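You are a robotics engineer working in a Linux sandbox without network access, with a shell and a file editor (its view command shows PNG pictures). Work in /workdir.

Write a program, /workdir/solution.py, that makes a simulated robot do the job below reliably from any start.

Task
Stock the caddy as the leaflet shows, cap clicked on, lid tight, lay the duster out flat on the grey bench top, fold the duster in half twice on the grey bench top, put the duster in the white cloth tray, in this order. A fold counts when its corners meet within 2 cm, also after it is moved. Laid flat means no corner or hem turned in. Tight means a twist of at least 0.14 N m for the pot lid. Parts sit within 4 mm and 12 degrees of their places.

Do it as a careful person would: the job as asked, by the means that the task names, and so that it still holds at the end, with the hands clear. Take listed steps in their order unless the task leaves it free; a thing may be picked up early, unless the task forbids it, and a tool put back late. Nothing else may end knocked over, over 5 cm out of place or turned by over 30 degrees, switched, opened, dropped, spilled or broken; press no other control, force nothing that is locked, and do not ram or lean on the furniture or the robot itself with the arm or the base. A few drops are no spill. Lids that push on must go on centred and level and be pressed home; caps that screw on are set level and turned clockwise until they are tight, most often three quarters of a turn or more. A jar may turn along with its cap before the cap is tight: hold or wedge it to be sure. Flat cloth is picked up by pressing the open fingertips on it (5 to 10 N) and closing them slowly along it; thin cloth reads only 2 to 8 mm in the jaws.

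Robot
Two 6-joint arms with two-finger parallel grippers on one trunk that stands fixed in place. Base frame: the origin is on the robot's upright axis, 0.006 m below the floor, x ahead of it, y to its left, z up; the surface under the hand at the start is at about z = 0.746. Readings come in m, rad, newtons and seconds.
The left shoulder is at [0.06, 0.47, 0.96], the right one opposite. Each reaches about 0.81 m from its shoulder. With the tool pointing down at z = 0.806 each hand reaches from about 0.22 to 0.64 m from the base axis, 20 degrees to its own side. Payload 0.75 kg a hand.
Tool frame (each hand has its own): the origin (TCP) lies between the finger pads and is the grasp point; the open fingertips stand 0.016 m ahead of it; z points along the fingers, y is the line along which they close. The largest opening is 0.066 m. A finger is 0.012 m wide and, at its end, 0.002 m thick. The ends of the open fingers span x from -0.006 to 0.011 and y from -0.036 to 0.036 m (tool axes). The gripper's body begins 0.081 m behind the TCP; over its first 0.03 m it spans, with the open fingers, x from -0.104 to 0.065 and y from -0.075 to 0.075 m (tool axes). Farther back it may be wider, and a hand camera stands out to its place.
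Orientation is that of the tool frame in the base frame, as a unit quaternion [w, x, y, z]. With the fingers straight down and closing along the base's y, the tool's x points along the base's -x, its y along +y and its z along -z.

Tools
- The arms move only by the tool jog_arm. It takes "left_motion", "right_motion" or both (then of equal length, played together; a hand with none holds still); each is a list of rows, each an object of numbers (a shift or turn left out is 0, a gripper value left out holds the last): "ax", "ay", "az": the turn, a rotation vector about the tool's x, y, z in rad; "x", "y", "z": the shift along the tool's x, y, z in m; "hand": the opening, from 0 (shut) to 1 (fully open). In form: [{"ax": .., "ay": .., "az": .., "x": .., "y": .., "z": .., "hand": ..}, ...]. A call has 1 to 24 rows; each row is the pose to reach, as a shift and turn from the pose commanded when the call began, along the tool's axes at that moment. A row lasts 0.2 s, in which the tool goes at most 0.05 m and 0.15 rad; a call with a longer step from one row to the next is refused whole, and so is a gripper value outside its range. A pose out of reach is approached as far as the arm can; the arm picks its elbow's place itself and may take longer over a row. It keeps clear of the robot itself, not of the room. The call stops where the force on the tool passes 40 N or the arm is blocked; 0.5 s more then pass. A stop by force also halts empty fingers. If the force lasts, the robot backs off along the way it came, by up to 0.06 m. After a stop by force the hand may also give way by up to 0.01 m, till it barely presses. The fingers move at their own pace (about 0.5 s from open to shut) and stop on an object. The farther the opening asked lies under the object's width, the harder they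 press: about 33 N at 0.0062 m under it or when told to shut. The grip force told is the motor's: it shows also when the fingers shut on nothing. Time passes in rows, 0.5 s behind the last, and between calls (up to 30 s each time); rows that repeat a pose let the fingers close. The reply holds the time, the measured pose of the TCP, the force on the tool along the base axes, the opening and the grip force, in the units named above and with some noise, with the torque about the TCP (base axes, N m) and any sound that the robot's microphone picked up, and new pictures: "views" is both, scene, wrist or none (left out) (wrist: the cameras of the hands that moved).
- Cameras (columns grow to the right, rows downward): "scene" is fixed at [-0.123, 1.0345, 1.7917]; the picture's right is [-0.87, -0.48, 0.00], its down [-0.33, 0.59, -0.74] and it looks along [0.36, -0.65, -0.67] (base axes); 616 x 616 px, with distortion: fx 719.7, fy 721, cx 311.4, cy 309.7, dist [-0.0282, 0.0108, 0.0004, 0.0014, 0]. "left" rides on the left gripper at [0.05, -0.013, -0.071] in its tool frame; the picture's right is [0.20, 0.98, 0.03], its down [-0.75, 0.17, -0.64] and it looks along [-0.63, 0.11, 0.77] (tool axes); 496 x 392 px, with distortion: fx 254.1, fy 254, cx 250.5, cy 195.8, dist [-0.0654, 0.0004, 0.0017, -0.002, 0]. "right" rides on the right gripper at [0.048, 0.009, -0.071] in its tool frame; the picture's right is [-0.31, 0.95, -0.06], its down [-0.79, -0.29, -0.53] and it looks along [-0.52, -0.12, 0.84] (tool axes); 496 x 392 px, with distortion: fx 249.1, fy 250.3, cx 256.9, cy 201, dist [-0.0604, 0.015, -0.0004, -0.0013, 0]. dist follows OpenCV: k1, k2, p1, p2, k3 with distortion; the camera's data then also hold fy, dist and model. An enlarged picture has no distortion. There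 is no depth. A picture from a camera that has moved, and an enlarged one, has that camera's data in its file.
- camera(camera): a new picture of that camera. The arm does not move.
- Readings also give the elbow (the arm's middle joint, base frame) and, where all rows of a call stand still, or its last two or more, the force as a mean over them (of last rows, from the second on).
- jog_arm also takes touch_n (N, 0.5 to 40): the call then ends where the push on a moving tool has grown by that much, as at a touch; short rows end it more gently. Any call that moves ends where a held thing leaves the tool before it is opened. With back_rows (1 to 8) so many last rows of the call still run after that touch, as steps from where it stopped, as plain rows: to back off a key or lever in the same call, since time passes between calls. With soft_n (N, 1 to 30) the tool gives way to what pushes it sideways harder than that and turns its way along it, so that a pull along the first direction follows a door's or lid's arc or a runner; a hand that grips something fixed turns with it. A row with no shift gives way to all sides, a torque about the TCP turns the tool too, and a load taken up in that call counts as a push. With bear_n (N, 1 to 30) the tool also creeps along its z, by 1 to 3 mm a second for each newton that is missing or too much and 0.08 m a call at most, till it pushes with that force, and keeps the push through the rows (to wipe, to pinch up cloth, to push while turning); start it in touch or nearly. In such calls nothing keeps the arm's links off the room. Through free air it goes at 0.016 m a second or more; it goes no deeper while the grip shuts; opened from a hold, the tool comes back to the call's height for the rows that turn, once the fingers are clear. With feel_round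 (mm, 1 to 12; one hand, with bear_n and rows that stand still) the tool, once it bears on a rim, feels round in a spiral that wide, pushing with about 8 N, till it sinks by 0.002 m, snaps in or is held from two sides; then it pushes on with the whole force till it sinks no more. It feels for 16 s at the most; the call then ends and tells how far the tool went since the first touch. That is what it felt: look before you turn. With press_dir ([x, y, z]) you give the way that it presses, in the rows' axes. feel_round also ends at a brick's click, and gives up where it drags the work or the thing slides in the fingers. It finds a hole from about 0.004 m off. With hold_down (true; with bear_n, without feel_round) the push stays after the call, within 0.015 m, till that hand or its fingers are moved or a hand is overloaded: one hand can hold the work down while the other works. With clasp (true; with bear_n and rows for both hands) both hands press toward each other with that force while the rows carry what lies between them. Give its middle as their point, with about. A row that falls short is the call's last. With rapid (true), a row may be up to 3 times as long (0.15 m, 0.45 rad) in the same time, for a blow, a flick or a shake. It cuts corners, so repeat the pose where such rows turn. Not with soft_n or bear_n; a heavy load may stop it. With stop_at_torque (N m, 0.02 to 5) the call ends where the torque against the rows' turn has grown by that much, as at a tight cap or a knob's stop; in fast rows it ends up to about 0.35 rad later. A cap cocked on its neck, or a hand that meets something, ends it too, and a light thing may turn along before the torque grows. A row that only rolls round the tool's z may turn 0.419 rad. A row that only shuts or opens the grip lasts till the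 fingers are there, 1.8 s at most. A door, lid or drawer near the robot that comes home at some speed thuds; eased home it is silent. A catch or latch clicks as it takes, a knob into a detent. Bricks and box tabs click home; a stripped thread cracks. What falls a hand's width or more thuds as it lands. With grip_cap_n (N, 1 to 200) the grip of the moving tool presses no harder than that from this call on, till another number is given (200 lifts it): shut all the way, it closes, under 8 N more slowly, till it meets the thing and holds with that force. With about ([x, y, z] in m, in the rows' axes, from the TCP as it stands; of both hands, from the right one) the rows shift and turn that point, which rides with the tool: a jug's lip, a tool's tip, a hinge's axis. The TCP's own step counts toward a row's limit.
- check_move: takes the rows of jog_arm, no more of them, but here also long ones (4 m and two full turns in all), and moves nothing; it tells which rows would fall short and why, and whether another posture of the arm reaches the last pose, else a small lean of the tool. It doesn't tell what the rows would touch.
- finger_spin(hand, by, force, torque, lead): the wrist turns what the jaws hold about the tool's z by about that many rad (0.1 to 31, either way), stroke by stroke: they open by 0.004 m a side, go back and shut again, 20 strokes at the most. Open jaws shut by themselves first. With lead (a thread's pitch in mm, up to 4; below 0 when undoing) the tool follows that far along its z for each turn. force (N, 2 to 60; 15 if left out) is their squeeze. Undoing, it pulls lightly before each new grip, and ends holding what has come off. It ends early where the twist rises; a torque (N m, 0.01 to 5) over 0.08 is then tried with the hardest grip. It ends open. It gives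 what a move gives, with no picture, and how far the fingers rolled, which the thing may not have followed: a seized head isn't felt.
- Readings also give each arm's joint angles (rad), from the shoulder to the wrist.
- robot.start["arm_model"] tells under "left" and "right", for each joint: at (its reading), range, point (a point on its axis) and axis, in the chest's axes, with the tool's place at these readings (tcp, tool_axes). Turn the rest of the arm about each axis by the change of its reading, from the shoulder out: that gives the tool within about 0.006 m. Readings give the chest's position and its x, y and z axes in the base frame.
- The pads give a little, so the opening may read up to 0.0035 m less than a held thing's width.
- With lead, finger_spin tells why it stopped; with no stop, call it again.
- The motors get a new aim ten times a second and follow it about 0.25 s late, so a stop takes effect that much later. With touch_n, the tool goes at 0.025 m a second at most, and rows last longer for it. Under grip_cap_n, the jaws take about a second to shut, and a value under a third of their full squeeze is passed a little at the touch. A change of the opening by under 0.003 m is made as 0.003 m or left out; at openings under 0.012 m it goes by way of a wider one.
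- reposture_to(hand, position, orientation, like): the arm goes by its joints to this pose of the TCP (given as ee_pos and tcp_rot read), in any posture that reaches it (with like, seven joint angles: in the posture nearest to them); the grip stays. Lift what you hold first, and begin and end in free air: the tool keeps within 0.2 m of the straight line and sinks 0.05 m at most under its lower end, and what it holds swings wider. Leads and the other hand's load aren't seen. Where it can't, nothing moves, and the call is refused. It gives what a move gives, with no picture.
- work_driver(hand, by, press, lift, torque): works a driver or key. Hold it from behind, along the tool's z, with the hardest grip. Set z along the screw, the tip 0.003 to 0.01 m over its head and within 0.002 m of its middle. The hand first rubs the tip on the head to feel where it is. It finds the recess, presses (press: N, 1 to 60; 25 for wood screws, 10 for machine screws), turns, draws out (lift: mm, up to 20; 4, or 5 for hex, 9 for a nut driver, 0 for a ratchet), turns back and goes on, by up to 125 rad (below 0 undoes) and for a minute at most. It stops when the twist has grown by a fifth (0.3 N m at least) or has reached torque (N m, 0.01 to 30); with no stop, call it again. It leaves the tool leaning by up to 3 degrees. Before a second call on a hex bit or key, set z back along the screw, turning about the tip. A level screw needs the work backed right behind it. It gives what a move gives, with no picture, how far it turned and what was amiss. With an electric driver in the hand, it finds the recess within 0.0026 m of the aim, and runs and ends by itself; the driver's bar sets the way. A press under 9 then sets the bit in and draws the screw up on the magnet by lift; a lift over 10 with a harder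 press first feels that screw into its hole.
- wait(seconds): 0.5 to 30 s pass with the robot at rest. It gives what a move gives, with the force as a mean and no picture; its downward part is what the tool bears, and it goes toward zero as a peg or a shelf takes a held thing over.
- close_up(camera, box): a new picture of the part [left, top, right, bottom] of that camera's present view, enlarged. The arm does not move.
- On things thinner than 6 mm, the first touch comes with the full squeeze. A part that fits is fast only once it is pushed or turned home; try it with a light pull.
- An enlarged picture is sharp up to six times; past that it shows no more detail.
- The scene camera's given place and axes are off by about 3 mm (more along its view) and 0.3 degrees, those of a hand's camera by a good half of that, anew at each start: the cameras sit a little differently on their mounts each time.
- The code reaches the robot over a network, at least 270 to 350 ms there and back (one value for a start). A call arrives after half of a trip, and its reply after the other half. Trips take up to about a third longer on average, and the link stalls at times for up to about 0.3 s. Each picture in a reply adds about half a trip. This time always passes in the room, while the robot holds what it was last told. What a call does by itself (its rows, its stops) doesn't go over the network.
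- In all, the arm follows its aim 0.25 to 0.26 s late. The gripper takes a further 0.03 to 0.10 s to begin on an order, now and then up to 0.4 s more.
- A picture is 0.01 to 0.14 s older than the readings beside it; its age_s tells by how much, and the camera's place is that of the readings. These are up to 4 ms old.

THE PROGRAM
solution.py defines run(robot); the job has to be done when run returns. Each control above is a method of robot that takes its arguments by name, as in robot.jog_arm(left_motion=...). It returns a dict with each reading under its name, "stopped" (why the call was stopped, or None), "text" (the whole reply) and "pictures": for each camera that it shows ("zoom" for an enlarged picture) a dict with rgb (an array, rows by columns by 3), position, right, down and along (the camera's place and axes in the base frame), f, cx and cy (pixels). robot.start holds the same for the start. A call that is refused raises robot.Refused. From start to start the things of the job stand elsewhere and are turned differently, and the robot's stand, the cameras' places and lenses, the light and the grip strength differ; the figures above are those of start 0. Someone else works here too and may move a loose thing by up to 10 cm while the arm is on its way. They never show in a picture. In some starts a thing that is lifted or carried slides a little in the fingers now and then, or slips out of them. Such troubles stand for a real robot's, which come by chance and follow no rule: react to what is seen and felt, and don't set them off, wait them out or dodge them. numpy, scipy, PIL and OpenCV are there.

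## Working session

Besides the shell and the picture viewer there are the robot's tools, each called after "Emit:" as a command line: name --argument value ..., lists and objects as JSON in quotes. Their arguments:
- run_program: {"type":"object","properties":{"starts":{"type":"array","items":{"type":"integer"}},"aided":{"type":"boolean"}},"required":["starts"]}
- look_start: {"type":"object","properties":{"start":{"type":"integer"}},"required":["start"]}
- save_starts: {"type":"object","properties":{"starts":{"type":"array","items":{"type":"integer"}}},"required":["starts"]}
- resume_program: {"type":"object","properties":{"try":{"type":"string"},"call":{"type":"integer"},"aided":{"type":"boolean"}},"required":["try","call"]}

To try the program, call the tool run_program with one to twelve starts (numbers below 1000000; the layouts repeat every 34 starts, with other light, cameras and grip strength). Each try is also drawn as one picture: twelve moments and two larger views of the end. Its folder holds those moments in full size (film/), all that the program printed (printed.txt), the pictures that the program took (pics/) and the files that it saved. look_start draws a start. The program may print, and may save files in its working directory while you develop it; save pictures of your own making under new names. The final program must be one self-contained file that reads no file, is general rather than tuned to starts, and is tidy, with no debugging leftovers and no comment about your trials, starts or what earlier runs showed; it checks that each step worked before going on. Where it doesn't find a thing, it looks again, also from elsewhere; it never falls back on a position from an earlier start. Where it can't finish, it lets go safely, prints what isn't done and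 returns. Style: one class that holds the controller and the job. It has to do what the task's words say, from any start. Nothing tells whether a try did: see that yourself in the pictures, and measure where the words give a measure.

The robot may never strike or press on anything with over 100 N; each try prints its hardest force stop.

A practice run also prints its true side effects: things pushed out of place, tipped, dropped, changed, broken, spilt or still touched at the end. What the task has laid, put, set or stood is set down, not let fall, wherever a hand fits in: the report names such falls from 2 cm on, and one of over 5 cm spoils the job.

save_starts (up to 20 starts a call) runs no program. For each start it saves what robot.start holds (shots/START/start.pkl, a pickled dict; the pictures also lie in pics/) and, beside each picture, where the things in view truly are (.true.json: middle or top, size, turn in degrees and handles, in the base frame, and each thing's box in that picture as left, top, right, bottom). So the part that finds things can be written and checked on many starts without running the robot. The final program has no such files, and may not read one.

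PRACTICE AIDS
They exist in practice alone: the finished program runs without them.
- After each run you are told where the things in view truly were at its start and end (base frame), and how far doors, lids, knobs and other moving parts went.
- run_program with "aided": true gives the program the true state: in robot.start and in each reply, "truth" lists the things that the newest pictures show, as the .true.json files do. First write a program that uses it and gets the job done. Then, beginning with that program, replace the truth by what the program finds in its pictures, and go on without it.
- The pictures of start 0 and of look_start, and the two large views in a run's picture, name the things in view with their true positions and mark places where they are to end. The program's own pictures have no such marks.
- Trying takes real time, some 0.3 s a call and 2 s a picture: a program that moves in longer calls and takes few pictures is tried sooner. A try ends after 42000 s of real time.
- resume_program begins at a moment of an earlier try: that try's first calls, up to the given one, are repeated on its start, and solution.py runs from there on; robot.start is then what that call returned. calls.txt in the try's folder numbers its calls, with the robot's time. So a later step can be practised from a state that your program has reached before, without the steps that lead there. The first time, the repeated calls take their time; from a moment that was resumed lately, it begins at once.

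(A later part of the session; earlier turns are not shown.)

View /workdir/tmp/o.png

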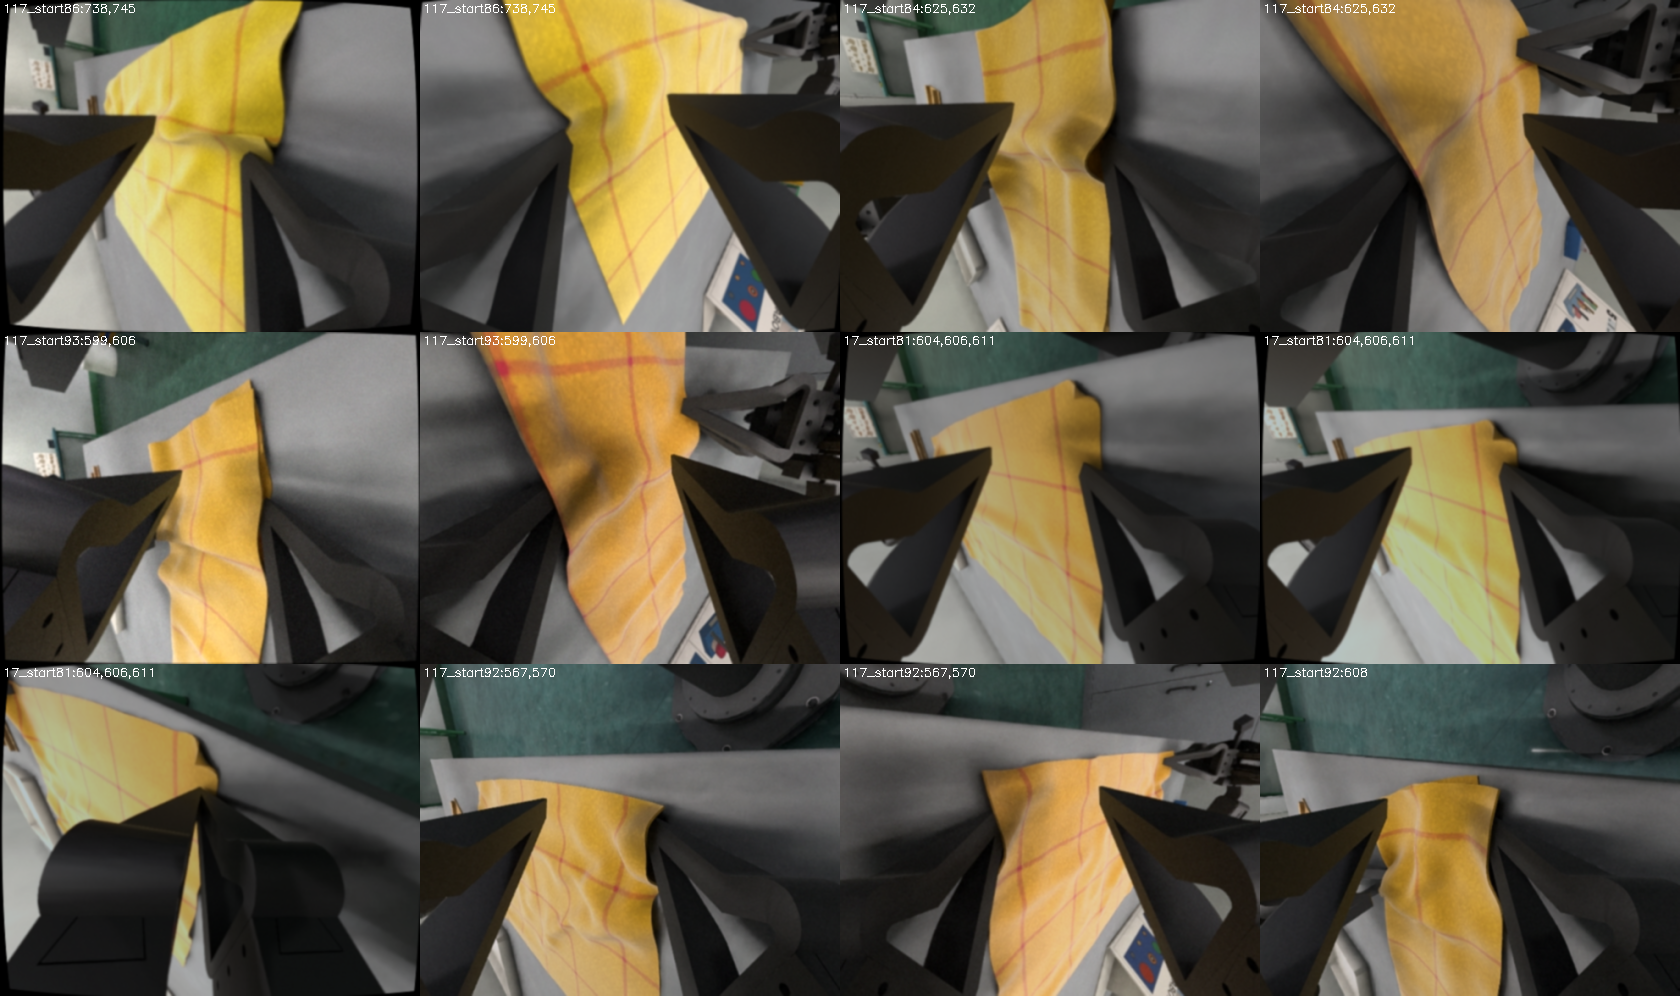

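```bash
cd /workdir && cp -r src src_bak_117 && cat src/30_control.py src/35_plan.py
```

```text
class Job:
    """The controller of both arms and the job that they do."""

    def __init__(self, robot):
        self.robot = robot
        self.now = dict(robot.start)
        pictures = robot.start["pictures"]
        self.wide = dict(pictures)
        self.grey = {kind: np.full(3, 155.0) for kind in itertools.product(pictures, (False, True))}
        self.scene_frame = camera_pose(pictures["scene"])
        self.q = {hand: self.read_joints(hand) for hand in HANDS}
        self.aim = {hand: self.q[hand] - GRAVITY_LAG for hand in HANDS}
        self.going = {hand: np.zeros(6) for hand in HANDS}
        self.sag = {hand: GRAVITY_LAG for hand in HANDS}
        self.stand = {hand: np.eye(4) for hand in HANDS}
        self.zero = {hand: np.zeros(6) for hand in HANDS}
        self.mount = {hand: inverse(self.tool(hand)) @ camera_pose(pictures[hand]) for hand in HANDS}
        self.told_mount = dict(self.mount)
        self.level = BENCH_HEIGHT
        self.bench = None
        self.place = {}
        self.seated = []
        self.held = {hand: None for hand in HANDS}
        self.lost = {}
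        self.mishaps = 0
        self.clicked = False
        self.lid_turn = 0.0
        self.stocker = "left"
        self.caddy_home = None
        self.site = None
        self.hem = None
        self.folds = 0
        self.hangs = 0
        self.pulls = 0
        self.random = np.random.default_rng(0)

    # ------------------------------------------------------------ readings

    def call(self, control, **arguments):
        reply = getattr(self.robot, control)(**arguments)
        self.now.update(reply)
        self.clicked |= any("heard" in line and ("snap" in line or "click" in line) for line in reply["text"].splitlines())
        for hand in HANDS:
            if hand + "_ee_pos" in reply:
                self.q[hand] = self.read_joints(hand)
        return reply

    def read_joints(self, hand):
        """The joint readings, sharpened by the tool's position, which is told more finely."""
        q = np.array(self.now[hand + "_joint angles"])[JOINTS]
        rates = joint_rates(hand, q)[3:]
        miss = np.array(self.now[hand + "_ee_pos"]) - forward(hand, q)[:3, 3]
        return q + rates.T @ np.linalg.solve(rates @ rates.T + 0.1 * np.eye(3), miss)

    @staticmethod
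    def sharpen(hand, q, tool):
        """The joint readings near q that give this reading of the tool's pose."""
        weights = np.repeat([0.3, 1.0], 3)
        here = inverse(forward(hand, q))
        rates = np.array([six_of(here @ forward(hand, q + 1e-5 * step)) for step in np.eye(6)]) * weights / 1e-5
        return q + np.linalg.solve(rates @ rates.T + 1e-4 * np.eye(6), rates @ (six_of(here @ tool) * weights))

    def tool(self, hand, q=None):
        """Where the tool truly is, now or at these joint readings."""
        return self.stand[hand] @ forward(hand, (self.q[hand] if q is None else q) + self.zero[hand])

    def posture(self, hand, tool):
        """The joint readings at which the tool truly has this pose."""
        return backward(hand, inverse(self.stand[hand]) @ tool) - self.zero[hand]

    def width(self, hand):
        return self.now[hand + "_grip_width"]

    def force(self, hand):
        return np.array(self.now[hand + "_wrist_force"])

    # ------------------------------------------------------------ motion

    def lead(self, hand, path):
        """Aims that run ahead of a joint path by what gravity and friction will hold each joint back."""
        anchor, aims = self.q[hand], []
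        for q in path:
            moved = ((q - anchor) * self.going[hand] > 0) | (np.abs(q - anchor) > 0.35 * FRICTION_LAG)
            self.going[hand] = np.where(moved, np.sign(q - anchor), self.going[hand])
            anchor = np.where(moved, q, anchor)
            aims.append(q - self.sag[hand] + self.going[hand] * FRICTION_LAG)
        return np.array(aims)

    def strain(self, hand, q, force):
        """How far the aims must lie beyond a posture for the fingers to push straight down."""
        return -force * joint_rates(hand, q + self.zero[hand], PADS)[5] / STIFFNESS

    def play(self, aims, widths=None, **options):
        """Send joint aims for one or both arms as rows; gives the last reply."""
        aims = {hand: np.clip(path, JOINT_LOW - JOINT_SPARE, JOINT_HIGH + JOINT_SPARE) for hand, path in aims.items()}
        count = max(len(path) for path in aims.values())
        frames = {hand: [forward(hand, q) for q in [self.aim[hand], *path] + [path[-1]] * (count - len(path))]
                  for hand, path in aims.items()}
        rows = {hand: [] for hand in aims}
        for i in range(count):
            steps = [six_of(inverse(path[i]) @ path[i + 1]) for path in frames.values()]
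            longest = max(max(length(step[:3]) / 0.148, length(step[3:]) / 0.049) for step in steps)
            pieces = int(longest / (3 if options.get("rapid") else 1)) + 1
            for hand, path in frames.items():
                opening = (widths or {}).get(hand)
                opening = opening if opening is None else np.broadcast_to(opening, count)[i]
                rows[hand] += [(between(path[i], path[i + 1], (k + 1) / pieces), opening) for k in range(pieces)]
        origin = {hand: path[0] for hand, path in frames.items()}
        total = len(next(iter(rows.values())))
        for chunk in np.array_split(np.arange(total), -(-total // 24)):
            motions = {}
            for hand in aims:
                motions[hand + "_motion"] = [self.row(inverse(origin[hand]) @ rows[hand][i][0], rows[hand][i][1])
                                             for i in chunk]
                origin[hand] = rows[hand][chunk[-1]][0]
            reply = self.call("jog_arm", **motions, **options)
            reply["whole"] = not reply["stopped"] and "out of reach" not in reply["text"]
            if not reply["whole"]:
                break
        for hand, path in aims.items():
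            self.aim[hand] = np.array(path[-1])
            if not reply["whole"]:
                self.aim[hand], self.sag[hand], self.going[hand] = self.q[hand], GRAVITY_LAG, np.zeros(6)
        return reply

    @staticmethod
    def row(step, opening=None):
        row = dict(zip(("ax", "ay", "az", "x", "y", "z"), map(float, six_of(step))))
        if opening is not None:
            row["hand"] = float(np.clip(opening / OPENING, 0, 1))
        return row

    def follow(self, paths, widths=None, touching=False, **options):
        """Move one or both arms along joint paths; in free air, learn how far they sag."""
        if any(q[1] > JOINT_HIGH[1] + 0.1 or q[2] < JOINT_LOW[2] - 0.2 for path in paths.values() for q in path):
            raise RuntimeError("a way leads out of reach")
        reply = self.play({hand: self.lead(hand, path) for hand, path in paths.items()}, widths, **options)
        if reply["stopped"] or "meet the other arm" in reply["text"]:
            raise RuntimeError(reply["stopped"] or "the arms are in each other's way")
        if reply["whole"] and not touching:
            for hand in paths:
                sag = self.q[hand] - self.aim[hand] + self.going[hand] * FRICTION_LAG
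                self.sag[hand] = sag - 0.5 * np.clip(sag - self.sag[hand], -0.005, 0.005)
                if (np.abs(sag - GRAVITY_LAG) > 0.025 + 2 * GRAVITY_LAG).any():
                    self.note('RESYNC', hand, sag * 1000)  #D
                    self.aim[hand], self.sag[hand] = self.aim[hand] + sag - GRAVITY_LAG, GRAVITY_LAG

    @staticmethod
    def eased(rows):
        """The parts of a way that its rows reach, with a soft start and end."""
        steps = np.r_[0.5, np.ones(max(0, int(np.ceil(rows - 1.25)))), 0.55, 0.2]
        return np.cumsum(steps) / steps.sum()

    def joint_path(self, hand, start, end, step=0.045):
        frames = [forward(hand, q) for q in np.linspace(start, end, 7)]
        moves = np.array([six_of(inverse(a) @ b) for a, b in zip(frames, frames[1:])])
        rows = max(6 * length(moves[:, :3]).max() / 0.14, 6 * length(moves[:, 3:]).max() / step,
                   np.abs(end - start).max() / 0.25)
        return [start + part * (end - start) for part in self.eased(rows)]

    def straight_path(self, hand, start, end, step=0.02):
        move = six_of(inverse(start) @ end)
        rows = max(length(move[:3]) / 0.12, length(move[3:]) / step)
        return [self.posture(hand, between(start, end, part)) for part in self.eased(rows)]

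    def slide(self, hand, goal, step=0.02, width=None, touching=False):
        self.follow({hand: self.straight_path(hand, self.tool(hand), goal, step)}, {hand: width}, touching)

    def approach(self, hand, goal, gaps, way=-UP):
        """Near a pose by stages, so that the arm learns its lag without turning back."""
        for gap in gaps:
            self.slide(hand, shifted(goal, -gap * way), 0.012)
            miss = goal[:3, 3] - gap * way - self.tool(hand)[:3, 3]
            if length(miss) > 0.018 or (miss @ way > 0.005 and -self.force(hand) @ way > 8):
                raise RuntimeError("something is in the hand's way")

    def set_jaws(self, hand, width):
        return self.play({hand: [self.aim[hand]]}, {hand: width})

    def stir(self, hand, radius):
        """Swing the fingertips once round by the wrist alone."""
        tool = forward(hand, self.aim[hand])
        wrist = carry(tool, -HAND_LENGTH * UP)
        swings = radius / (HAND_LENGTH + 0.03) * heading(np.arange(10) * 0.7 + 900 * radius)
        self.play({hand: [backward(hand, hinge(turn(way), wrist) @ tool) for way in swings] + [self.aim[hand]]})

    def push(self, hand, force):
        """Push straight down for a moment."""
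        aim, strain = self.aim[hand], self.strain(hand, self.q[hand], force)
        parts = np.r_[np.linspace(0, 1, int(force / 3) + 2)[1:], 1, 1, 0.5, 0]
        self.play({hand: aim + np.outer(parts, strain)})


    # ------------------------------------------------------------ keeping clear

    def clearance(self, hand, q, width=OPENING, skip=(), load=None):
        """How near an arm and its load come to the robot's platform, the bench and the things on it."""
        tool = self.tool(hand, q)
        points = carry(tool, hand_points(width))
        told = np.vstack([points, carry(forward(hand, q), hand_points(width))])
        platform = np.maximum(told[:, 0] - PLATFORM_EDGE, told[:, 2] - PLATFORM_TOP).min()
        load = load or self.held[hand]
        if load:
            points = np.vstack([points, carry(tool @ load[1], body_points(load[0]))])
            skip = (*skip, load[0])
        forearm = self.arm_spine(hand, q)[8:14]
        girth = np.r_[np.zeros(len(points)), np.full(len(forearm), 0.04)]
        points = np.vstack([points, forearm[:, :3]])
        gaps = [distance_to(name, frame, points) for name, frame in self.place.items() if name not in skip]
        if "bench" not in skip:
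            gaps.append(points[:, 2] - self.level)
        return min((np.min(gaps, 0) - girth).min(), platform)

    def arm_gap(self, postures):
        left, right = (self.arm_spine(hand, postures[hand]) for hand in HANDS)
        return (length(left[:, None, :3] - right[:, :3]) - left[:, 3:] - right[:, 3]).min()

    def route(self, hand, goal):
        """A joint path to a posture: straight if that is clear, else by way of raised ones."""
        start = self.q[hand]
        wanted = min(0.04, 0.8 * self.clearance(hand, start), 0.8 * self.clearance(hand, goal))

        def raised(q, height, drawn):
            tool = self.tool(hand, q)
            back = unit(flat(SHOULDER[hand] - tool[:3, 3])) * drawn
            lifted = shifted(tool, max(0.0, self.level + height - tool[2, 3]) * UP + back)
            return np.clip(self.posture(hand, lifted), JOINT_LOW, JOINT_HIGH)

        detours = [[]] + [[raised(start, height, 0.0), raised((start + goal) / 2, height, drawn),
                           raised(goal, height, 0.0)] for drawn in (0.0, 0.12) for height in (0.2, 0.28, 0.36)]
        options = []
        for detour in detours:
            stops = [start, *detour, goal]
            path = [q for a, b in zip(stops, stops[1:]) if np.abs(a - b).max() > 0.003
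                    for q in self.joint_path(hand, a, b)] or [goal]
            options.append((min(self.clearance(hand, q) for q in path), path))
            if options[-1][0] >= wanted:
                break
        return max(options, key=lambda option: option[0])[1]

    def make_room(self, hand, postures, watch=None):
        """Take the other arm away if it is near these postures or hides the points to watch."""
        other = OTHER[hand]
        near = min(self.arm_gap({hand: q, other: self.q[other]}) for q in postures) < 0.04
        if near or (watch is not None and self.hidden(other, self.q[other], watch) > 0):
            spines = np.vstack([self.arm_spine(hand, q)[:, :3] for q in postures])
            self.follow({other: self.route(other, self.resting_posture(other, watch, spines))})

    def travel(self, hand, goal, width=None):
        path = self.route(hand, goal)
        self.make_room(hand, path)
        self.follow({hand: path}, {hand: width})

    def park(self, points):
        """Take both arms out of the scene camera's way to some points."""
        goals = {hand: self.resting_posture(hand, points) for hand in HANDS}
        if any(np.abs(q - self.q[hand]).max() > 0.05 for hand, q in goals.items()):
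            self.go(goals, {hand: OPENING for hand in HANDS if not self.held[hand]})

    def hand_gap(self, postures):
        """How near the hands and forearms come to each other."""
        points = hand_points(0.03)[hand_points(0.03)[:, 2] < -0.05]
        left, right = (np.vstack([carry(self.tool(hand, q), points), self.arm_spine(hand, q)[7:14, :3]])
                       for hand, q in {**self.q, **postures}.items())
        girth = np.r_[np.zeros(len(points)), np.full(7, 0.05)]
        return (length(left[:, None] - right) - girth[:, None] - girth).min()

    def go(self, goals, widths):
        """Take one or both arms to some postures; where they would meet, one waits or both swing outward."""
        routes, options = {hand: np.array([self.q[hand], *self.route(hand, q)]) for hand, q in goals.items()}, []
        wanted = min(0.03, self.hand_gap({}) - 0.002, self.hand_gap(goals) - 0.002)
        for outward, delay in itertools.product((0.0, 0.12, 0.25), (0, 4, -4, 10, -10, 24, -24)):
            paths = {}
            for hand, route in routes.items():
                swung = route - outward * np.outer(np.sin(np.linspace(0, np.pi, len(route))), np.eye(6)[0])
                clear = outward and min(self.clearance(hand, q, skip=("duster",)) for q in swung) > 0.005
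                paths[hand] = [*[route[0]] * int(SENSE[hand] * delay), *(swung if clear else route)[1:]]
            options.append((min(self.hand_gap({hand: path[:row + 1][-1] for hand, path in paths.items()})
                                for row in range(max(map(len, paths.values())))), paths))
            if options[-1][0] >= wanted:
                break
        if outward or delay: self.note('   go', outward, delay, options[0][0], options[-1][0])  #D
        self.follow(max(options, key=lambda option: option[0])[1], widths)

    def within_reach(self, hand, rotation, tips, level_jaws=False):
        """The pose with the fingertips at a place, leaned outward as far as the arm needs it."""
        tool = pose(rotation, tips - rotation @ TIPS)
        axis = np.cross(unit(flat(tips - SHOULDER[hand])), UP)
        if level_jaws:
            axis = rotation[:, 1] * np.sign(rotation[:, 1] @ axis)

        def strained(lean):
            q = self.posture(hand, hinge(turn(axis * lean), tips) @ tool)
            return q[1] > JOINT_HIGH[1] - 0.02 or q[2] < 0.68 or q[4] > 1.85

        lean = 0.0
        if strained(lean):
            for step in 0.6 * 0.5 ** np.arange(9):
                lean += step * strained(lean + step)
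        return hinge(turn(axis * lean), tips) @ tool
```

```bash
cd /workdir && cat > tmp/e1.py <<'EOF'
from dev.ed import *
F='src/70_cloth.py'
put(F,'raise_rucks','''    def raise_rucks(self, stances, corners):
        """Push up a ruck in each side of the duster; the fingertips stay on it."""
        outward = {hand: -corners[hand][:3, 0] for hand in stances}
        self.touch_down(self.raised(stances, 0.0, outward, OPENING / 2), OPENING)
        self.stroke(stances, np.r_[OPENING, OPENING, np.linspace(OPENING, RUCK_WIDTH, 6), RUCK_WIDTH], 4.5, outward)

    def finger_covered(self, hand):
        """Whether cloth lies on the tip of a hand's lower finger."""
        spots = [(0.002, -SENSE[hand] * self.width(hand) / 2, -back) for back in np.arange(0.003, 0.012, 0.001)]
        view = self.look(hand)
        self.note('   covered', hand, sample(tint(view, "cloth"), project(view, carry(self.tips(hand), spots)))); self.draw(view, lambda eye: [(np.array(spots),)], self.tips(hand), 'tip')  #D
        return sample(tint(view, "cloth"), project(view, carry(self.tips(hand), spots))).mean() > 0.5

    def enter_ruck(self, hand, stance, corner):
        """Take a hand off the ruck that it has raised and put a finger under it; a ruck that is missed is raised again."""
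        entry = self.side_path({hand: corner}, ENTRY)
        for again in range(3):
            if again:
                self.hover_over(self.raised({hand: stance}, 0.07), OPENING, True)
                self.raise_rucks({hand: stance}, {hand: corner})
            self.sweep([self.raised({hand: self.tips(hand)}, 0.06)], 0.015, touching=False)
            self.hover_over(entry[0], ENTRY[0, 3], True)
            self.sweep(entry[1:2], 0.012, touching=False)
            self.peek(hand, self.hand_gap({}))  #D
            self.sweep(entry[2:-1], 0.007)
            if self.finger_covered(hand):
                return True
            self.sweep(entry[3::-1], 0.012)
        return False
''')
put(F,'take_sides','''    def take_side(self, hand, corner):
        """Slide the finger that is under the duster's side to a corner, and shut the hand if it gets there.

        Gives the corner as it has come to lie and how far it stands out beyond the fingers.
        """
        for left in (1, 0):
            self.sweep(self.side_path({hand: corner}, ENTRY[-1:]), 0.008)
            end = self.overhang(hand, corner)
            self.note('   slid', hand, end, self.own())  #D
            if end < END_INSET + 0.008 or not left:
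                break
            corner = corner @ pose(np.eye(3), max(END_INSET - end, -0.025) * EX)
        if end < END_INSET + 0.016:
            self.side_stroke({hand: corner}, np.linspace(ENTRY[-1], self.arc()[0], 8))
        return corner, end

    def take_sides(self, rim):
        """Take the duster's near corners from the sides, one hand after the other, so that one always holds it in place.

        Gives how each hand's own camera sees the duster shifted, the corners and how far they stand out; or None.
        """
        corners, near, ends = self.corners_of(rim, -1), {}, {}
        pair = self.pair_up({hand: self.stances(hand, carry(corner, [0.13, 0.014 * SENSE[hand], 0]), corner[:3, 0])
                             for hand, corner in corners.items()})
        if not pair:
            raise RuntimeError("the duster's sides are out of reach")
        stances = self.take_aim(pair[1], rim)
        aims = {hand: tips @ inverse(pair[1][hand]) for hand, tips in stances.items()}
        self.raise_rucks(stances, corners)
        for hand in HANDS:
            if self.enter_ruck(hand, stances[hand], aims[hand] @ corners[hand]):
                near[hand], ends[hand] = self.take_side(hand, aims[hand] @ corners[hand])
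            if not self.holds_cloth(hand):
                for other, corner in near.items():
                    self.leave_sides({other: corner}, self.arc()[0] + self.width(other) * np.eye(7)[3])
                self.note('NO GRIP', hand)  #D
                return self.sweep([self.raised({other: self.tips(other) for other in HANDS}, 0.05)], touching=False)
        return aims, near, ends
''')
sub(F,'''        aims, arc = self.raise_rucks(rim, self.corners_of(rim, -1)), self.arc()
        self.pulls += 1
        near, ends = self.take_sides({hand: aims[hand] @ corner for hand, corner in self.corners_of(rim, -1).items()})
        self.peek('left')  #D
''','''        arc, grips = self.arc(), self.take_sides(rim)
        if not grips:
            return
        aims, near, ends = grips
''')
sub('src/10_head.py','HEM_INSET, END_INSET = 0.03, 0.02','HEM_INSET, END_INSET, RUCK_WIDTH = 0.03, 0.02, 0.034')
EOF
python tmp/e1.py; cat dev/ed.py; cat tmp/r6.py; ls runs/117_start86/state_72* runs/117_start84/state_61* runs/117_start93/state_58* runs/117_start81/state_59*; sed -n 722,728p runs/117_start86/calls.txt | cut -c1-150
```

```text
def sub(f,a,b,n=1):
    f='/workdir/src/'+f if '/' not in f else f
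    s=open(f).read();assert a in s,(f,a);open(f,'w').write(s.replace(a,b,n))
def put(f,name,text):
    """replace the function or method `name` by text"""
    import re
    f='/workdir/src/'+f if '/' not in f else f
    s=open(f).read();m=re.search(r'^( *)(@staticmethod\n *)?def '+name+r'\(',s,re.M);assert m,(f,name)
    e=re.compile(r'\n+(?= {0,%d}\S)'%len(m[1])).search(s,m.end())
    open(f,'w').write(s[:m.start()]+text.strip('\n')+(s[e.start():] if e else '\n'))
STATE='/workdir/runs/109_start57/state_547_folded.pkl'
def experiment(j):
    V.update(next_variant())
    at_call(j,'109_start57',575)
    j.place['duster']=pose(about_z(-.75),[.44,-.07,j.level])
    sweep=j.sweep
    def parts(stops,*a,**k):
        if len(stops)<30: return sweep(stops,*a,**k)
        for s in (stops[:28],stops[28:32],stops[32:35],stops[35:]): sweep(s,*a,**k);j.snap('tow',j.tips('right')[:3,3]-[0,-.05,.04],(.2,.2,.08))
    j.sweep=parts
    j.tow_duster(j.see_duster(),'right');j.see_in_tray('right');j.snap('end',j.place['tray'][:3,3],(.22,.22,.03))
runs/117_start81/state_591_seen.pkl
runs/117_start84/state_612_seen.pkl
runs/117_start86/state_725_seen.pkl
runs/117_start93/state_586_seen.pkl
722 1270.6 s jog_arm
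723 1273.3 s jog_arm
724 1273.6 s camera
725 1274.0 s camera
726 1276.7 s jog_arm
727 1277.0 s camera
728 1277.5 s camera
```

```bash
cd /workdir && cat > tmp/r7.py <<'EOF'
MARKS=('117_',)
def experiment(j):
    left=[V.get('looks',2)]
    def mark(n,m=j.mark):
        m(n);left[0]-=n=='seen'
        if not left[0]: raise KeyError('enough')
    j.mark=mark
    j.achieve(j.fold_duster,4)
EOF
python build.py tmp/r7.py
```

```text
UNKNOWN in_tool
unused: {'work'} set()
```

Emit:
resume_program --try "117_start93" --call 586 --aided true

```text
start 93: the program ran to its end; ended at 1160 s after 3 calls; force stops 0; side effects: none; picture: runs/118_start93/film.png
truly, at the start (base frame, m): care caddy middle [0.518, 0.249, 0.748], turned -74.0 degrees; spray can middle [0.381, 0.37, 0.784], turned -9.0 degrees; grease pot middle [0.303, 0.07, 0.759], turned 112.0 degrees; oil bottle middle [0.371, -0.135, 0.783], turned -174.0 degrees; wire brush middle [0.429, -0.452, 0.752], turned 117.0 degrees; brass rod middle [0.383, -0.44, 0.75], turned -63.0 degrees; polishing stone middle [0.342, -0.428, 0.739], turned 13.0 degrees; can cap middle [0.419, 0.019, 0.747], turned 130.0 degrees; pot lid middle [0.333, 0.244, 0.739], turned 163.0 degrees; duster middle [0.492, -0.08, 0.751], its own corners [[0.401, 0.005, 0.734], [0.403, -0.134, 0.734], [0.571, -0.084, 0.734], [0.519, 0.036, 0.734]], 29% lying open; grey bench top top [0.595, -0.076, 0.733], turned -84.0 degrees; white cloth tray top [0.681, -0.416, 0.737], turned -91.0 degrees; tool rest middle [0.428, -0.46, 0.739], turned -63.0 degrees
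truly, at the end (base frame, m): care caddy middle [0.571, 0.357, 0.748], turned -89.0 degrees; spray can middle [0.588, 0.421, 0.791], turned -16.0 degrees; grease pot middle [0.589, 0.3, 0.766], turned -36.0 degrees; oil bottle middle [0.589, 0.361, 0.79], turned -78.0 degrees; wire brush middle [0.539, 0.42, 0.796], turned 144.0 degrees; brass rod middle [0.54, 0.361, 0.795], turned 55.0 degrees; polishing stone middle [0.54, 0.298, 0.79], turned 91.0 degrees; can cap middle [0.588, 0.421, 0.834], turned 155.0 degrees; pot lid middle [0.589, 0.3, 0.79], turned -94.0 degrees; duster middle [0.459, 0.001, 0.736], its own corners [[0.287, 0.073, 0.734], [0.631, 0.058, 0.734], [0.635, 0.057, 0.735], [0.295, 0.078, 0.737]], 50% lying open; grey bench top top [0.595, -0.076, 0.733], turned -84.0 degrees; white cloth tray top [0.681, -0.416, 0.737], turned -91.0 degrees; tool rest middle [0.427, -0.46, 0.739], turned -63.0 degrees; cloth tray middle [0.681, -0.416, 0.746], turned -91.0 degrees
er,4)
    ~~~~~~~~~^^^^^^^^^^^^^^^^^
  File "solution.py", line 2871, in achieve
    return step()
  File "solution.py", line 2719, in fold_duster
    self.mark('seen')  #D
    ~~~~~~~~~^^^^^^^^
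  File "solution.py", line 3065, in mark
    m(n);left[0]-=n=='seen'
    ~^^^
  File "solution.py", line 2984, in mark
    pickle.dump(d, open(f'state_{self.n}_{name}.pkl', 'wb')); self.note('MARK', name, 'real', round(time.time() - self.t0), 'cpu', round(time.process_time()))
    ~~~~~~~~~~~^^^^^^^^^^^^^^^^^^^^^^^^^^^^^^^^^^^^^^^^^^^^^
AttributeError: Can't get local object 'experiment.<locals>.mark'
```

Emit:
resume_program --try "117_start86" --call 725 --aided true

```text
start 86: the program ran to its end; ended at 1277 s after 3 calls; force stops 0; side effects: none; picture: runs/119_start86/film.png
truly, at the start (base frame, m): care caddy middle [0.677, 0.264, 0.76], turned -112.0 degrees; spray can middle [0.394, 0.281, 0.795], turned -112.0 degrees; grease pot middle [0.512, 0.337, 0.771], turned -109.0 degrees; oil bottle middle [0.427, 0.118, 0.795], turned -106.0 degrees; wire brush middle [0.401, -0.224, 0.764], turned -82.0 degrees; brass rod middle [0.358, -0.212, 0.76], turned -82.0 degrees; polishing stone middle [0.315, -0.198, 0.751], turned -170.0 degrees; can cap middle [0.623, 0.112, 0.758], turned -90.0 degrees; pot lid middle [0.408, 0.374, 0.751], turned -120.0 degrees; duster middle [0.557, -0.104, 0.762], its own corners [[0.514, -0.011, 0.748], [0.455, -0.128, 0.746], [0.632, -0.146, 0.746], [0.649, -0.021, 0.755]], 29% lying open; grey bench top top [0.625, -0.054, 0.745], turned -97.0 degrees; white cloth tray top [0.636, -0.376, 0.749], turned -92.0 degrees; tool rest middle [0.399, -0.255, 0.751], turned -82.0 degrees
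truly, at the end (base frame, m): care caddy middle [0.699, 0.379, 0.76], turned -106.0 degrees; spray can middle [0.734, 0.436, 0.802], turned 136.0 degrees; grease pot middle [0.701, 0.318, 0.778], turned 108.0 degrees; oil bottle middle [0.719, 0.379, 0.802], turned -135.0 degrees; wire brush middle [0.687, 0.448, 0.808], turned 100.0 degrees; brass rod middle [0.672, 0.391, 0.807], turned -24.0 degrees; polishing stone middle [0.653, 0.331, 0.802], turned 75.0 degrees; can cap middle [0.734, 0.436, 0.846], turned -98.0 degrees; pot lid middle [0.701, 0.318, 0.802], turned -16.0 degrees; duster middle [0.468, 0.04, 0.746], its own corners [[0.355, 0.232, 0.746], [0.314, -0.121, 0.746], [0.585, -0.153, 0.746], [0.622, 0.199, 0.746]], 100% lying open; grey bench top top [0.625, -0.054, 0.745], turned -97.0 degrees; white cloth tray top [0.636, -0.376, 0.749], turned -92.0 degrees; tool rest middle [0.4, -0.256, 0.751], turned -82.0 degrees; cloth tray middle [0.636, -0.376, 0.757], turned -92.0 degrees
er,4)
    ~~~~~~~~~^^^^^^^^^^^^^^^^^
  File "solution.py", line 2871, in achieve
    return step()
  File "solution.py", line 2719, in fold_duster
    self.mark('seen')  #D
    ~~~~~~~~~^^^^^^^^
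  File "solution.py", line 3065, in mark
    m(n);left[0]-=n=='seen'
    ~^^^
  File "solution.py", line 2984, in mark
    pickle.dump(d, open(f'state_{self.n}_{name}.pkl', 'wb')); self.note('MARK', name, 'real', round(time.time() - self.t0), 'cpu', round(time.process_time()))
    ~~~~~~~~~~~^^^^^^^^^^^^^^^^^^^^^^^^^^^^^^^^^^^^^^^^^^^^^
AttributeError: Can't get local object 'experiment.<locals>.mark'
```

```bash
cd /workdir; ls -dlt --time-style=full-iso runs/* | head -3; for d in runs/118* runs/119*; do sed 's/  */ /g' $d/notes.txt | cut -c1-200; done
```

```text
drwxr-xr-x 4 agent agent  4096 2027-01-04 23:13:49.423405499 +0000 runs/119_start86
drwxr-xr-x 4 agent agent  4096 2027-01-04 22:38:42.015316613 +0000 runs/118_start93
drwxr-xr-x 4 agent agent 12288 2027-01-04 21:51:23.396483321 +0000 runs/117_start80
STATE (np.float64(0.0032458053218900407), -1799098668.0528648, '/workdir/runs/117_start93/state_586_seen.pkl')
[589 1159.0] cloth area 0.505 sides [360. 139. 351. 139.] dent 12 | (0.5, 14) [[287, 73, 1], [630, 58, 1], [634, 57, 2], [295, 78, 4]] ('GAP', [9, 4, 343, 339, 347, 335])
[589 1159.0] Traceback (most recent call last):
 File "solution.py", line 3050, in run
 try: experiment(job)
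 ~~~~~~~~~~^^^^^
 File "solution.py", line 3068, in experiment
 j.achieve(j.fold_duster,4)
 ~~~~~~~~~^^^^^^^^^^^^^^^^^
 File "solution.py", line 2871, in achieve
 return step()
 File "solution.py", line 2719, in fold_duster
 self.mark('seen') #D
 ~~~~~~~~~^^^^^^^^
 File "solution.py", line 3065, in mark
 m(n);left[0]-=n=='seen'
 ~^^^
 File "solution.py", line 2984, in mark
 pickle.dump(d, open(f'state_{self.n}_{name}.pkl', 'wb')); self.note('MARK', name, 'real', round(time.time() - self.t0), 'cpu', round(time.process_time()))
 ~~~~~~~~~~~^^^^^^^^^^^^^^^^^^^^^^^^^^^^^^^^^^^^^^^^^^^^^
AttributeError: Can't get local object 'experiment.<locals>.mark'

STATE (np.float64(0.0019977725364274824), -1799098427.1255982, '/workdir/runs/117_start86/state_725_seen.pkl')
[728 1276.1] cloth area 1.009 sides [353. 276. 357. 277.] dent 6 | (1.0, 9) [[354, 231, 1], [316, -122, 1], [587, -152, 1], [621, 200, 1]] 
[728 1276.1] Traceback (most recent call last):
 File "solution.py", line 3050, in run
 try: experiment(job)
 ~~~~~~~~~~^^^^^
 File "solution.py", line 3068, in experiment
 j.achieve(j.fold_duster,4)
 ~~~~~~~~~^^^^^^^^^^^^^^^^^
 File "solution.py", line 2871, in achieve
 return step()
 File "solution.py", line 2719, in fold_duster
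 self.mark('seen') #D
 ~~~~~~~~~^^^^^^^^
 File "solution.py", line 3065, in mark
 m(n);left[0]-=n=='seen'
 ~^^^
 File "solution.py", line 2984, in mark
 pickle.dump(d, open(f'state_{self.n}_{name}.pkl', 'wb')); self.note('MARK', name, 'real', round(time.time() - self.t0), 'cpu', round(time.process_time()))
 ~~~~~~~~~~~^^^^^^^^^^^^^^^^^^^^^^^^^^^^^^^^^^^^^^^^^^^^^
AttributeError: Can't get local object 'experiment.<locals>.mark'
```

```bash
cd /workdir && python - <<'EOF'
from dev.ed import *
sub('dev/harness.py',"""        if name == 'seen' and not self.folds""","""        V['looks'] = V.get('looks', 999) - (name == 'seen')
        if not V['looks']: raise KeyError('enough')
        if name == 'seen' and not self.folds""")
sub('dev/harness.py',"print(traceback.format_exc()[-600:])","print(traceback.format_exc()[-200:])")
EOF
cat > tmp/r7.py <<'EOF'
MARKS=('117_',)
def experiment(j):
    V['looks']=2
    j.achieve(j.fold_duster,4)
EOF
python build.py tmp/r7.py
```

```text
UNKNOWN in_tool
unused: {'work'} set()
```

Emit:
resume_program --try "117_start93" --call 586 --aided true

```text
start 93: the program ran to its end; ended at 1204 s after 24 calls; force stops 0; side effects: none; picture: runs/120_start93/film.png
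truly, at the start (base frame, m): care caddy middle [0.518, 0.249, 0.748], turned -74.0 degrees; spray can middle [0.381, 0.37, 0.784], turned -9.0 degrees; grease pot middle [0.303, 0.07, 0.759], turned 112.0 degrees; oil bottle middle [0.371, -0.135, 0.783], turned -174.0 degrees; wire brush middle [0.429, -0.452, 0.752], turned 117.0 degrees; brass rod middle [0.383, -0.44, 0.75], turned -63.0 degrees; polishing stone middle [0.342, -0.428, 0.739], turned 13.0 degrees; can cap middle [0.419, 0.019, 0.747], turned 130.0 degrees; pot lid middle [0.333, 0.244, 0.739], turned 163.0 degrees; duster middle [0.492, -0.08, 0.751], its own corners [[0.401, 0.005, 0.734], [0.403, -0.134, 0.734], [0.571, -0.084, 0.734], [0.519, 0.036, 0.734]], 29% lying open; grey bench top top [0.595, -0.076, 0.733], turned -84.0 degrees; white cloth tray top [0.681, -0.416, 0.737], turned -91.0 degrees; tool rest middle [0.428, -0.46, 0.739], turned -63.0 degrees
truly, at the end (base frame, m): care caddy middle [0.571, 0.357, 0.748], turned -89.0 degrees; spray can middle [0.588, 0.421, 0.791], turned -16.0 degrees; grease pot middle [0.589, 0.3, 0.766], turned -36.0 degrees; oil bottle middle [0.589, 0.361, 0.79], turned -78.0 degrees; wire brush middle [0.539, 0.42, 0.796], turned 144.0 degrees; brass rod middle [0.54, 0.361, 0.795], turned 55.0 degrees; polishing stone middle [0.54, 0.298, 0.79], turned 91.0 degrees; can cap middle [0.588, 0.421, 0.834], turned 155.0 degrees; pot lid middle [0.589, 0.3, 0.79], turned -94.0 degrees; duster middle [0.438, 0.014, 0.737], its own corners [[0.252, 0.022, 0.734], [0.585, 0.112, 0.734], [0.589, 0.113, 0.735], [0.266, 0.032, 0.737]], 47% lying open; grey bench top top [0.595, -0.076, 0.733], turned -84.0 degrees; white cloth tray top [0.681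, -0.416, 0.737], turned -91.0 degrees; tool rest middle [0.427, -0.46, 0.739], turned -63.0 degrees; cloth tray middle [0.681, -0.416, 0.746], turned -91.0 degrees
self.mark('seen')  #D
    ~~~~~~~~~^^^^^^^^
  File "solution.py", line 2986, in mark
    if not V['looks']: raise KeyError('enough')
                       ^^^^^^^^^^^^^^^^^^^^^^^^
KeyError: 'enough'
```

Emit:
resume_program --try "117_start86" --call 725 --aided true

```text
start 86: the program ran to its end; ended at 1434 s after 78 calls; force stops 0; side effects: none; picture: runs/121_start86/film.png
truly, at the start (base frame, m): care caddy middle [0.677, 0.264, 0.76], turned -112.0 degrees; spray can middle [0.394, 0.281, 0.795], turned -112.0 degrees; grease pot middle [0.512, 0.337, 0.771], turned -109.0 degrees; oil bottle middle [0.427, 0.118, 0.795], turned -106.0 degrees; wire brush middle [0.401, -0.224, 0.764], turned -82.0 degrees; brass rod middle [0.358, -0.212, 0.76], turned -82.0 degrees; polishing stone middle [0.315, -0.198, 0.751], turned -170.0 degrees; can cap middle [0.623, 0.112, 0.758], turned -90.0 degrees; pot lid middle [0.408, 0.374, 0.751], turned -120.0 degrees; duster middle [0.557, -0.104, 0.762], its own corners [[0.514, -0.011, 0.748], [0.455, -0.128, 0.746], [0.632, -0.146, 0.746], [0.649, -0.021, 0.755]], 29% lying open; grey bench top top [0.625, -0.054, 0.745], turned -97.0 degrees; white cloth tray top [0.636, -0.376, 0.749], turned -92.0 degrees; tool rest middle [0.399, -0.255, 0.751], turned -82.0 degrees
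truly, at the end (base frame, m): care caddy middle [0.699, 0.379, 0.76], turned -106.0 degrees; spray can middle [0.734, 0.436, 0.802], turned 136.0 degrees; grease pot middle [0.701, 0.318, 0.778], turned 108.0 degrees; oil bottle middle [0.719, 0.379, 0.802], turned -135.0 degrees; wire brush middle [0.687, 0.448, 0.808], turned 100.0 degrees; brass rod middle [0.672, 0.391, 0.807], turned -24.0 degrees; polishing stone middle [0.653, 0.331, 0.802], turned 75.0 degrees; can cap middle [0.734, 0.436, 0.846], turned -98.0 degrees; pot lid middle [0.701, 0.318, 0.802], turned -16.0 degrees; duster middle [0.466, 0.043, 0.747], its own corners [[0.343, 0.22, 0.746], [0.363, -0.124, 0.746], [0.575, -0.148, 0.746], [0.606, 0.206, 0.746]], 88% lying open; grey bench top top [0.625, -0.054, 0.745], turned -97.0 degrees; white cloth tray top [0.636, -0.376, 0.749], turned -92.0 degrees; tool rest middle [0.4, -0.256, 0.751], turned -82.0 degrees; cloth tray middle [0.636, -0.376, 0.757], turned -92.0 degrees
self.mark('seen')  #D
    ~~~~~~~~~^^^^^^^^
  File "solution.py", line 2986, in mark
    if not V['looks']: raise KeyError('enough')
                       ^^^^^^^^^^^^^^^^^^^^^^^^
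KeyError: 'enough'
```

```bash
cd /workdir; for d in runs/120* runs/121*; do grep '^\[' $d/notes.txt | sed 's/  */ /g'  | cut -c1-200; done
```

```text
[589 1159.0] cloth area 0.508 sides [359. 140. 352. 140.] dent 11 | (0.5, 14) [[287, 73, 1], [630, 58, 1], [634, 57, 2], [295, 78, 4]] ('GAP', [9, 4, 343, 339, 347, 335])
[589 1159.0] MARK seen real 5 cpu 1
[591 1163.1] aim left [ 0.81 -1.79] 0.905
[592 1163.1] aim right [1.3 0.98] 1.0
[599 1181.5] SNAP left [[312, 75, 1], [628, 55, 1], [632, 53, 2], [319, 79, 5]] 0.0497 78 [-3.2 2.6 2.7] 0.0777
[601 1184.9] covered left [1. 1. 1. 1. 1. 1. 1. 1. 1.]
[603 1188.6] slid left 0.02 [[250, 17, 1], [585, 112, 1], [589, 112, 2], [266, 31, 6]]
[606 1196.3] NO GRIP left
[610 1202.2] cloth area 0.476 sides [360. 140. 317. 142.] dent 13 | (0.47, 23) [[251, 22, 1], [585, 112, 1], [589, 113, 2], [265, 32, 4]] ('GAP', [17, 4, 345, 333, 350, 329])
[610 1202.2] MARK seen real 180 cpu 2
[610 1202.2] Traceback (most recent call last):
[728 1275.9] cloth area 1.01 sides [353. 276. 357. 277.] dent 5 | (1.0, 9) [[354, 231, 1], [316, -122, 1], [587, -152, 1], [621, 200, 1]] 
[728 1275.9] MARK seen real 3 cpu 1
[730 1279.3] aim left [-1.37 0.5 ] 1.0
[731 1279.3] aim right [-1.59 1.53] 0.9978
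[739 1297.9] SNAP left [[373, 224, 1], [350, -128, 1], [584, -152, 1], [614, 201, 1]] 0.0497 220 [-4.3 1.5 2.2] 0.233
[741 1301.2] covered left [0.66 0.45 0.45 0.39 0.25 0.29 0.29 0.22 0.21]
[751 1324.7] SNAP left [[364, 227, 1], [349, -127, 1], [589, -143, 1], [606, 211, 1]] 0.0504 220 [0.7 0.5 1. ] 0.2325
[753 1327.9] covered left [0.85 0.55 0.24 0.28 0.46 0.54 0.47 0.37 0.23]
[763 1351.6] SNAP left [[377, 227, 1], [349, -126, 1], [590, -142, 1], [601, 212, 1]] 0.0504 220 [-1.6 0.7 1.4] 0.2329
[765 1354.9] covered left [1. 1. 1. 1. 1. 1. 1. 1. 1.]
[767 1358.3] slid left 0.027 [[342, 218, 2], [350, -128, 1], [590, -142, 1], [601, 212, 1]]
[772 1368.8] SNAP right [[344, 219, 4], [349, -129, 1], [590, -142, 1], [602, 212, 1]] 0.0497 326 [-2.8 -1.6 2.5] 0.3641
[774 1372.3] covered right [0.16 0. 0. 0. 0. 0. 0. 0. 0. ]
[783 1392.7] SNAP right [[344, 220, 4], [372, -134, 1], [584, -144, 1], [604, 210, 1]] 0.0497 326 [-3.6 -1.8 3. ] 0.3637
[785 1396.0] covered right [0. 0. 0. 0. 0. 0. 0. 0. 0.]
[794 1416.2] SNAP right [[344, 219, 4], [379, -131, 1], [577, -147, 1], [605, 207, 1]] 0.0499 327 [-2.7 -2.6 0.9] 0.3643
[796 1419.6] covered right [0. 0. 0. 0. 0. 0. 0. 0. 0.]
[799 1426.9] NO GRIP right
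[803 1433.0] cloth area 0.9 sides [348. 225. 361. 275.] dent 12 | (0.88, 24) [[342, 219, 1], [365, -125, 1], [577, -147, 1], [605, 207, 1]] 
[803 1433.0] MARK seen real 697 cpu 3
[803 1433.0] Traceback (most recent call last):
```

```bash
cd /workdir && python tmp/show.py 4 420 120_start93:599,f601,603 121_start86:739,f741,751,f753,763,f765,772,f774,794
```

```text
(no output)
```

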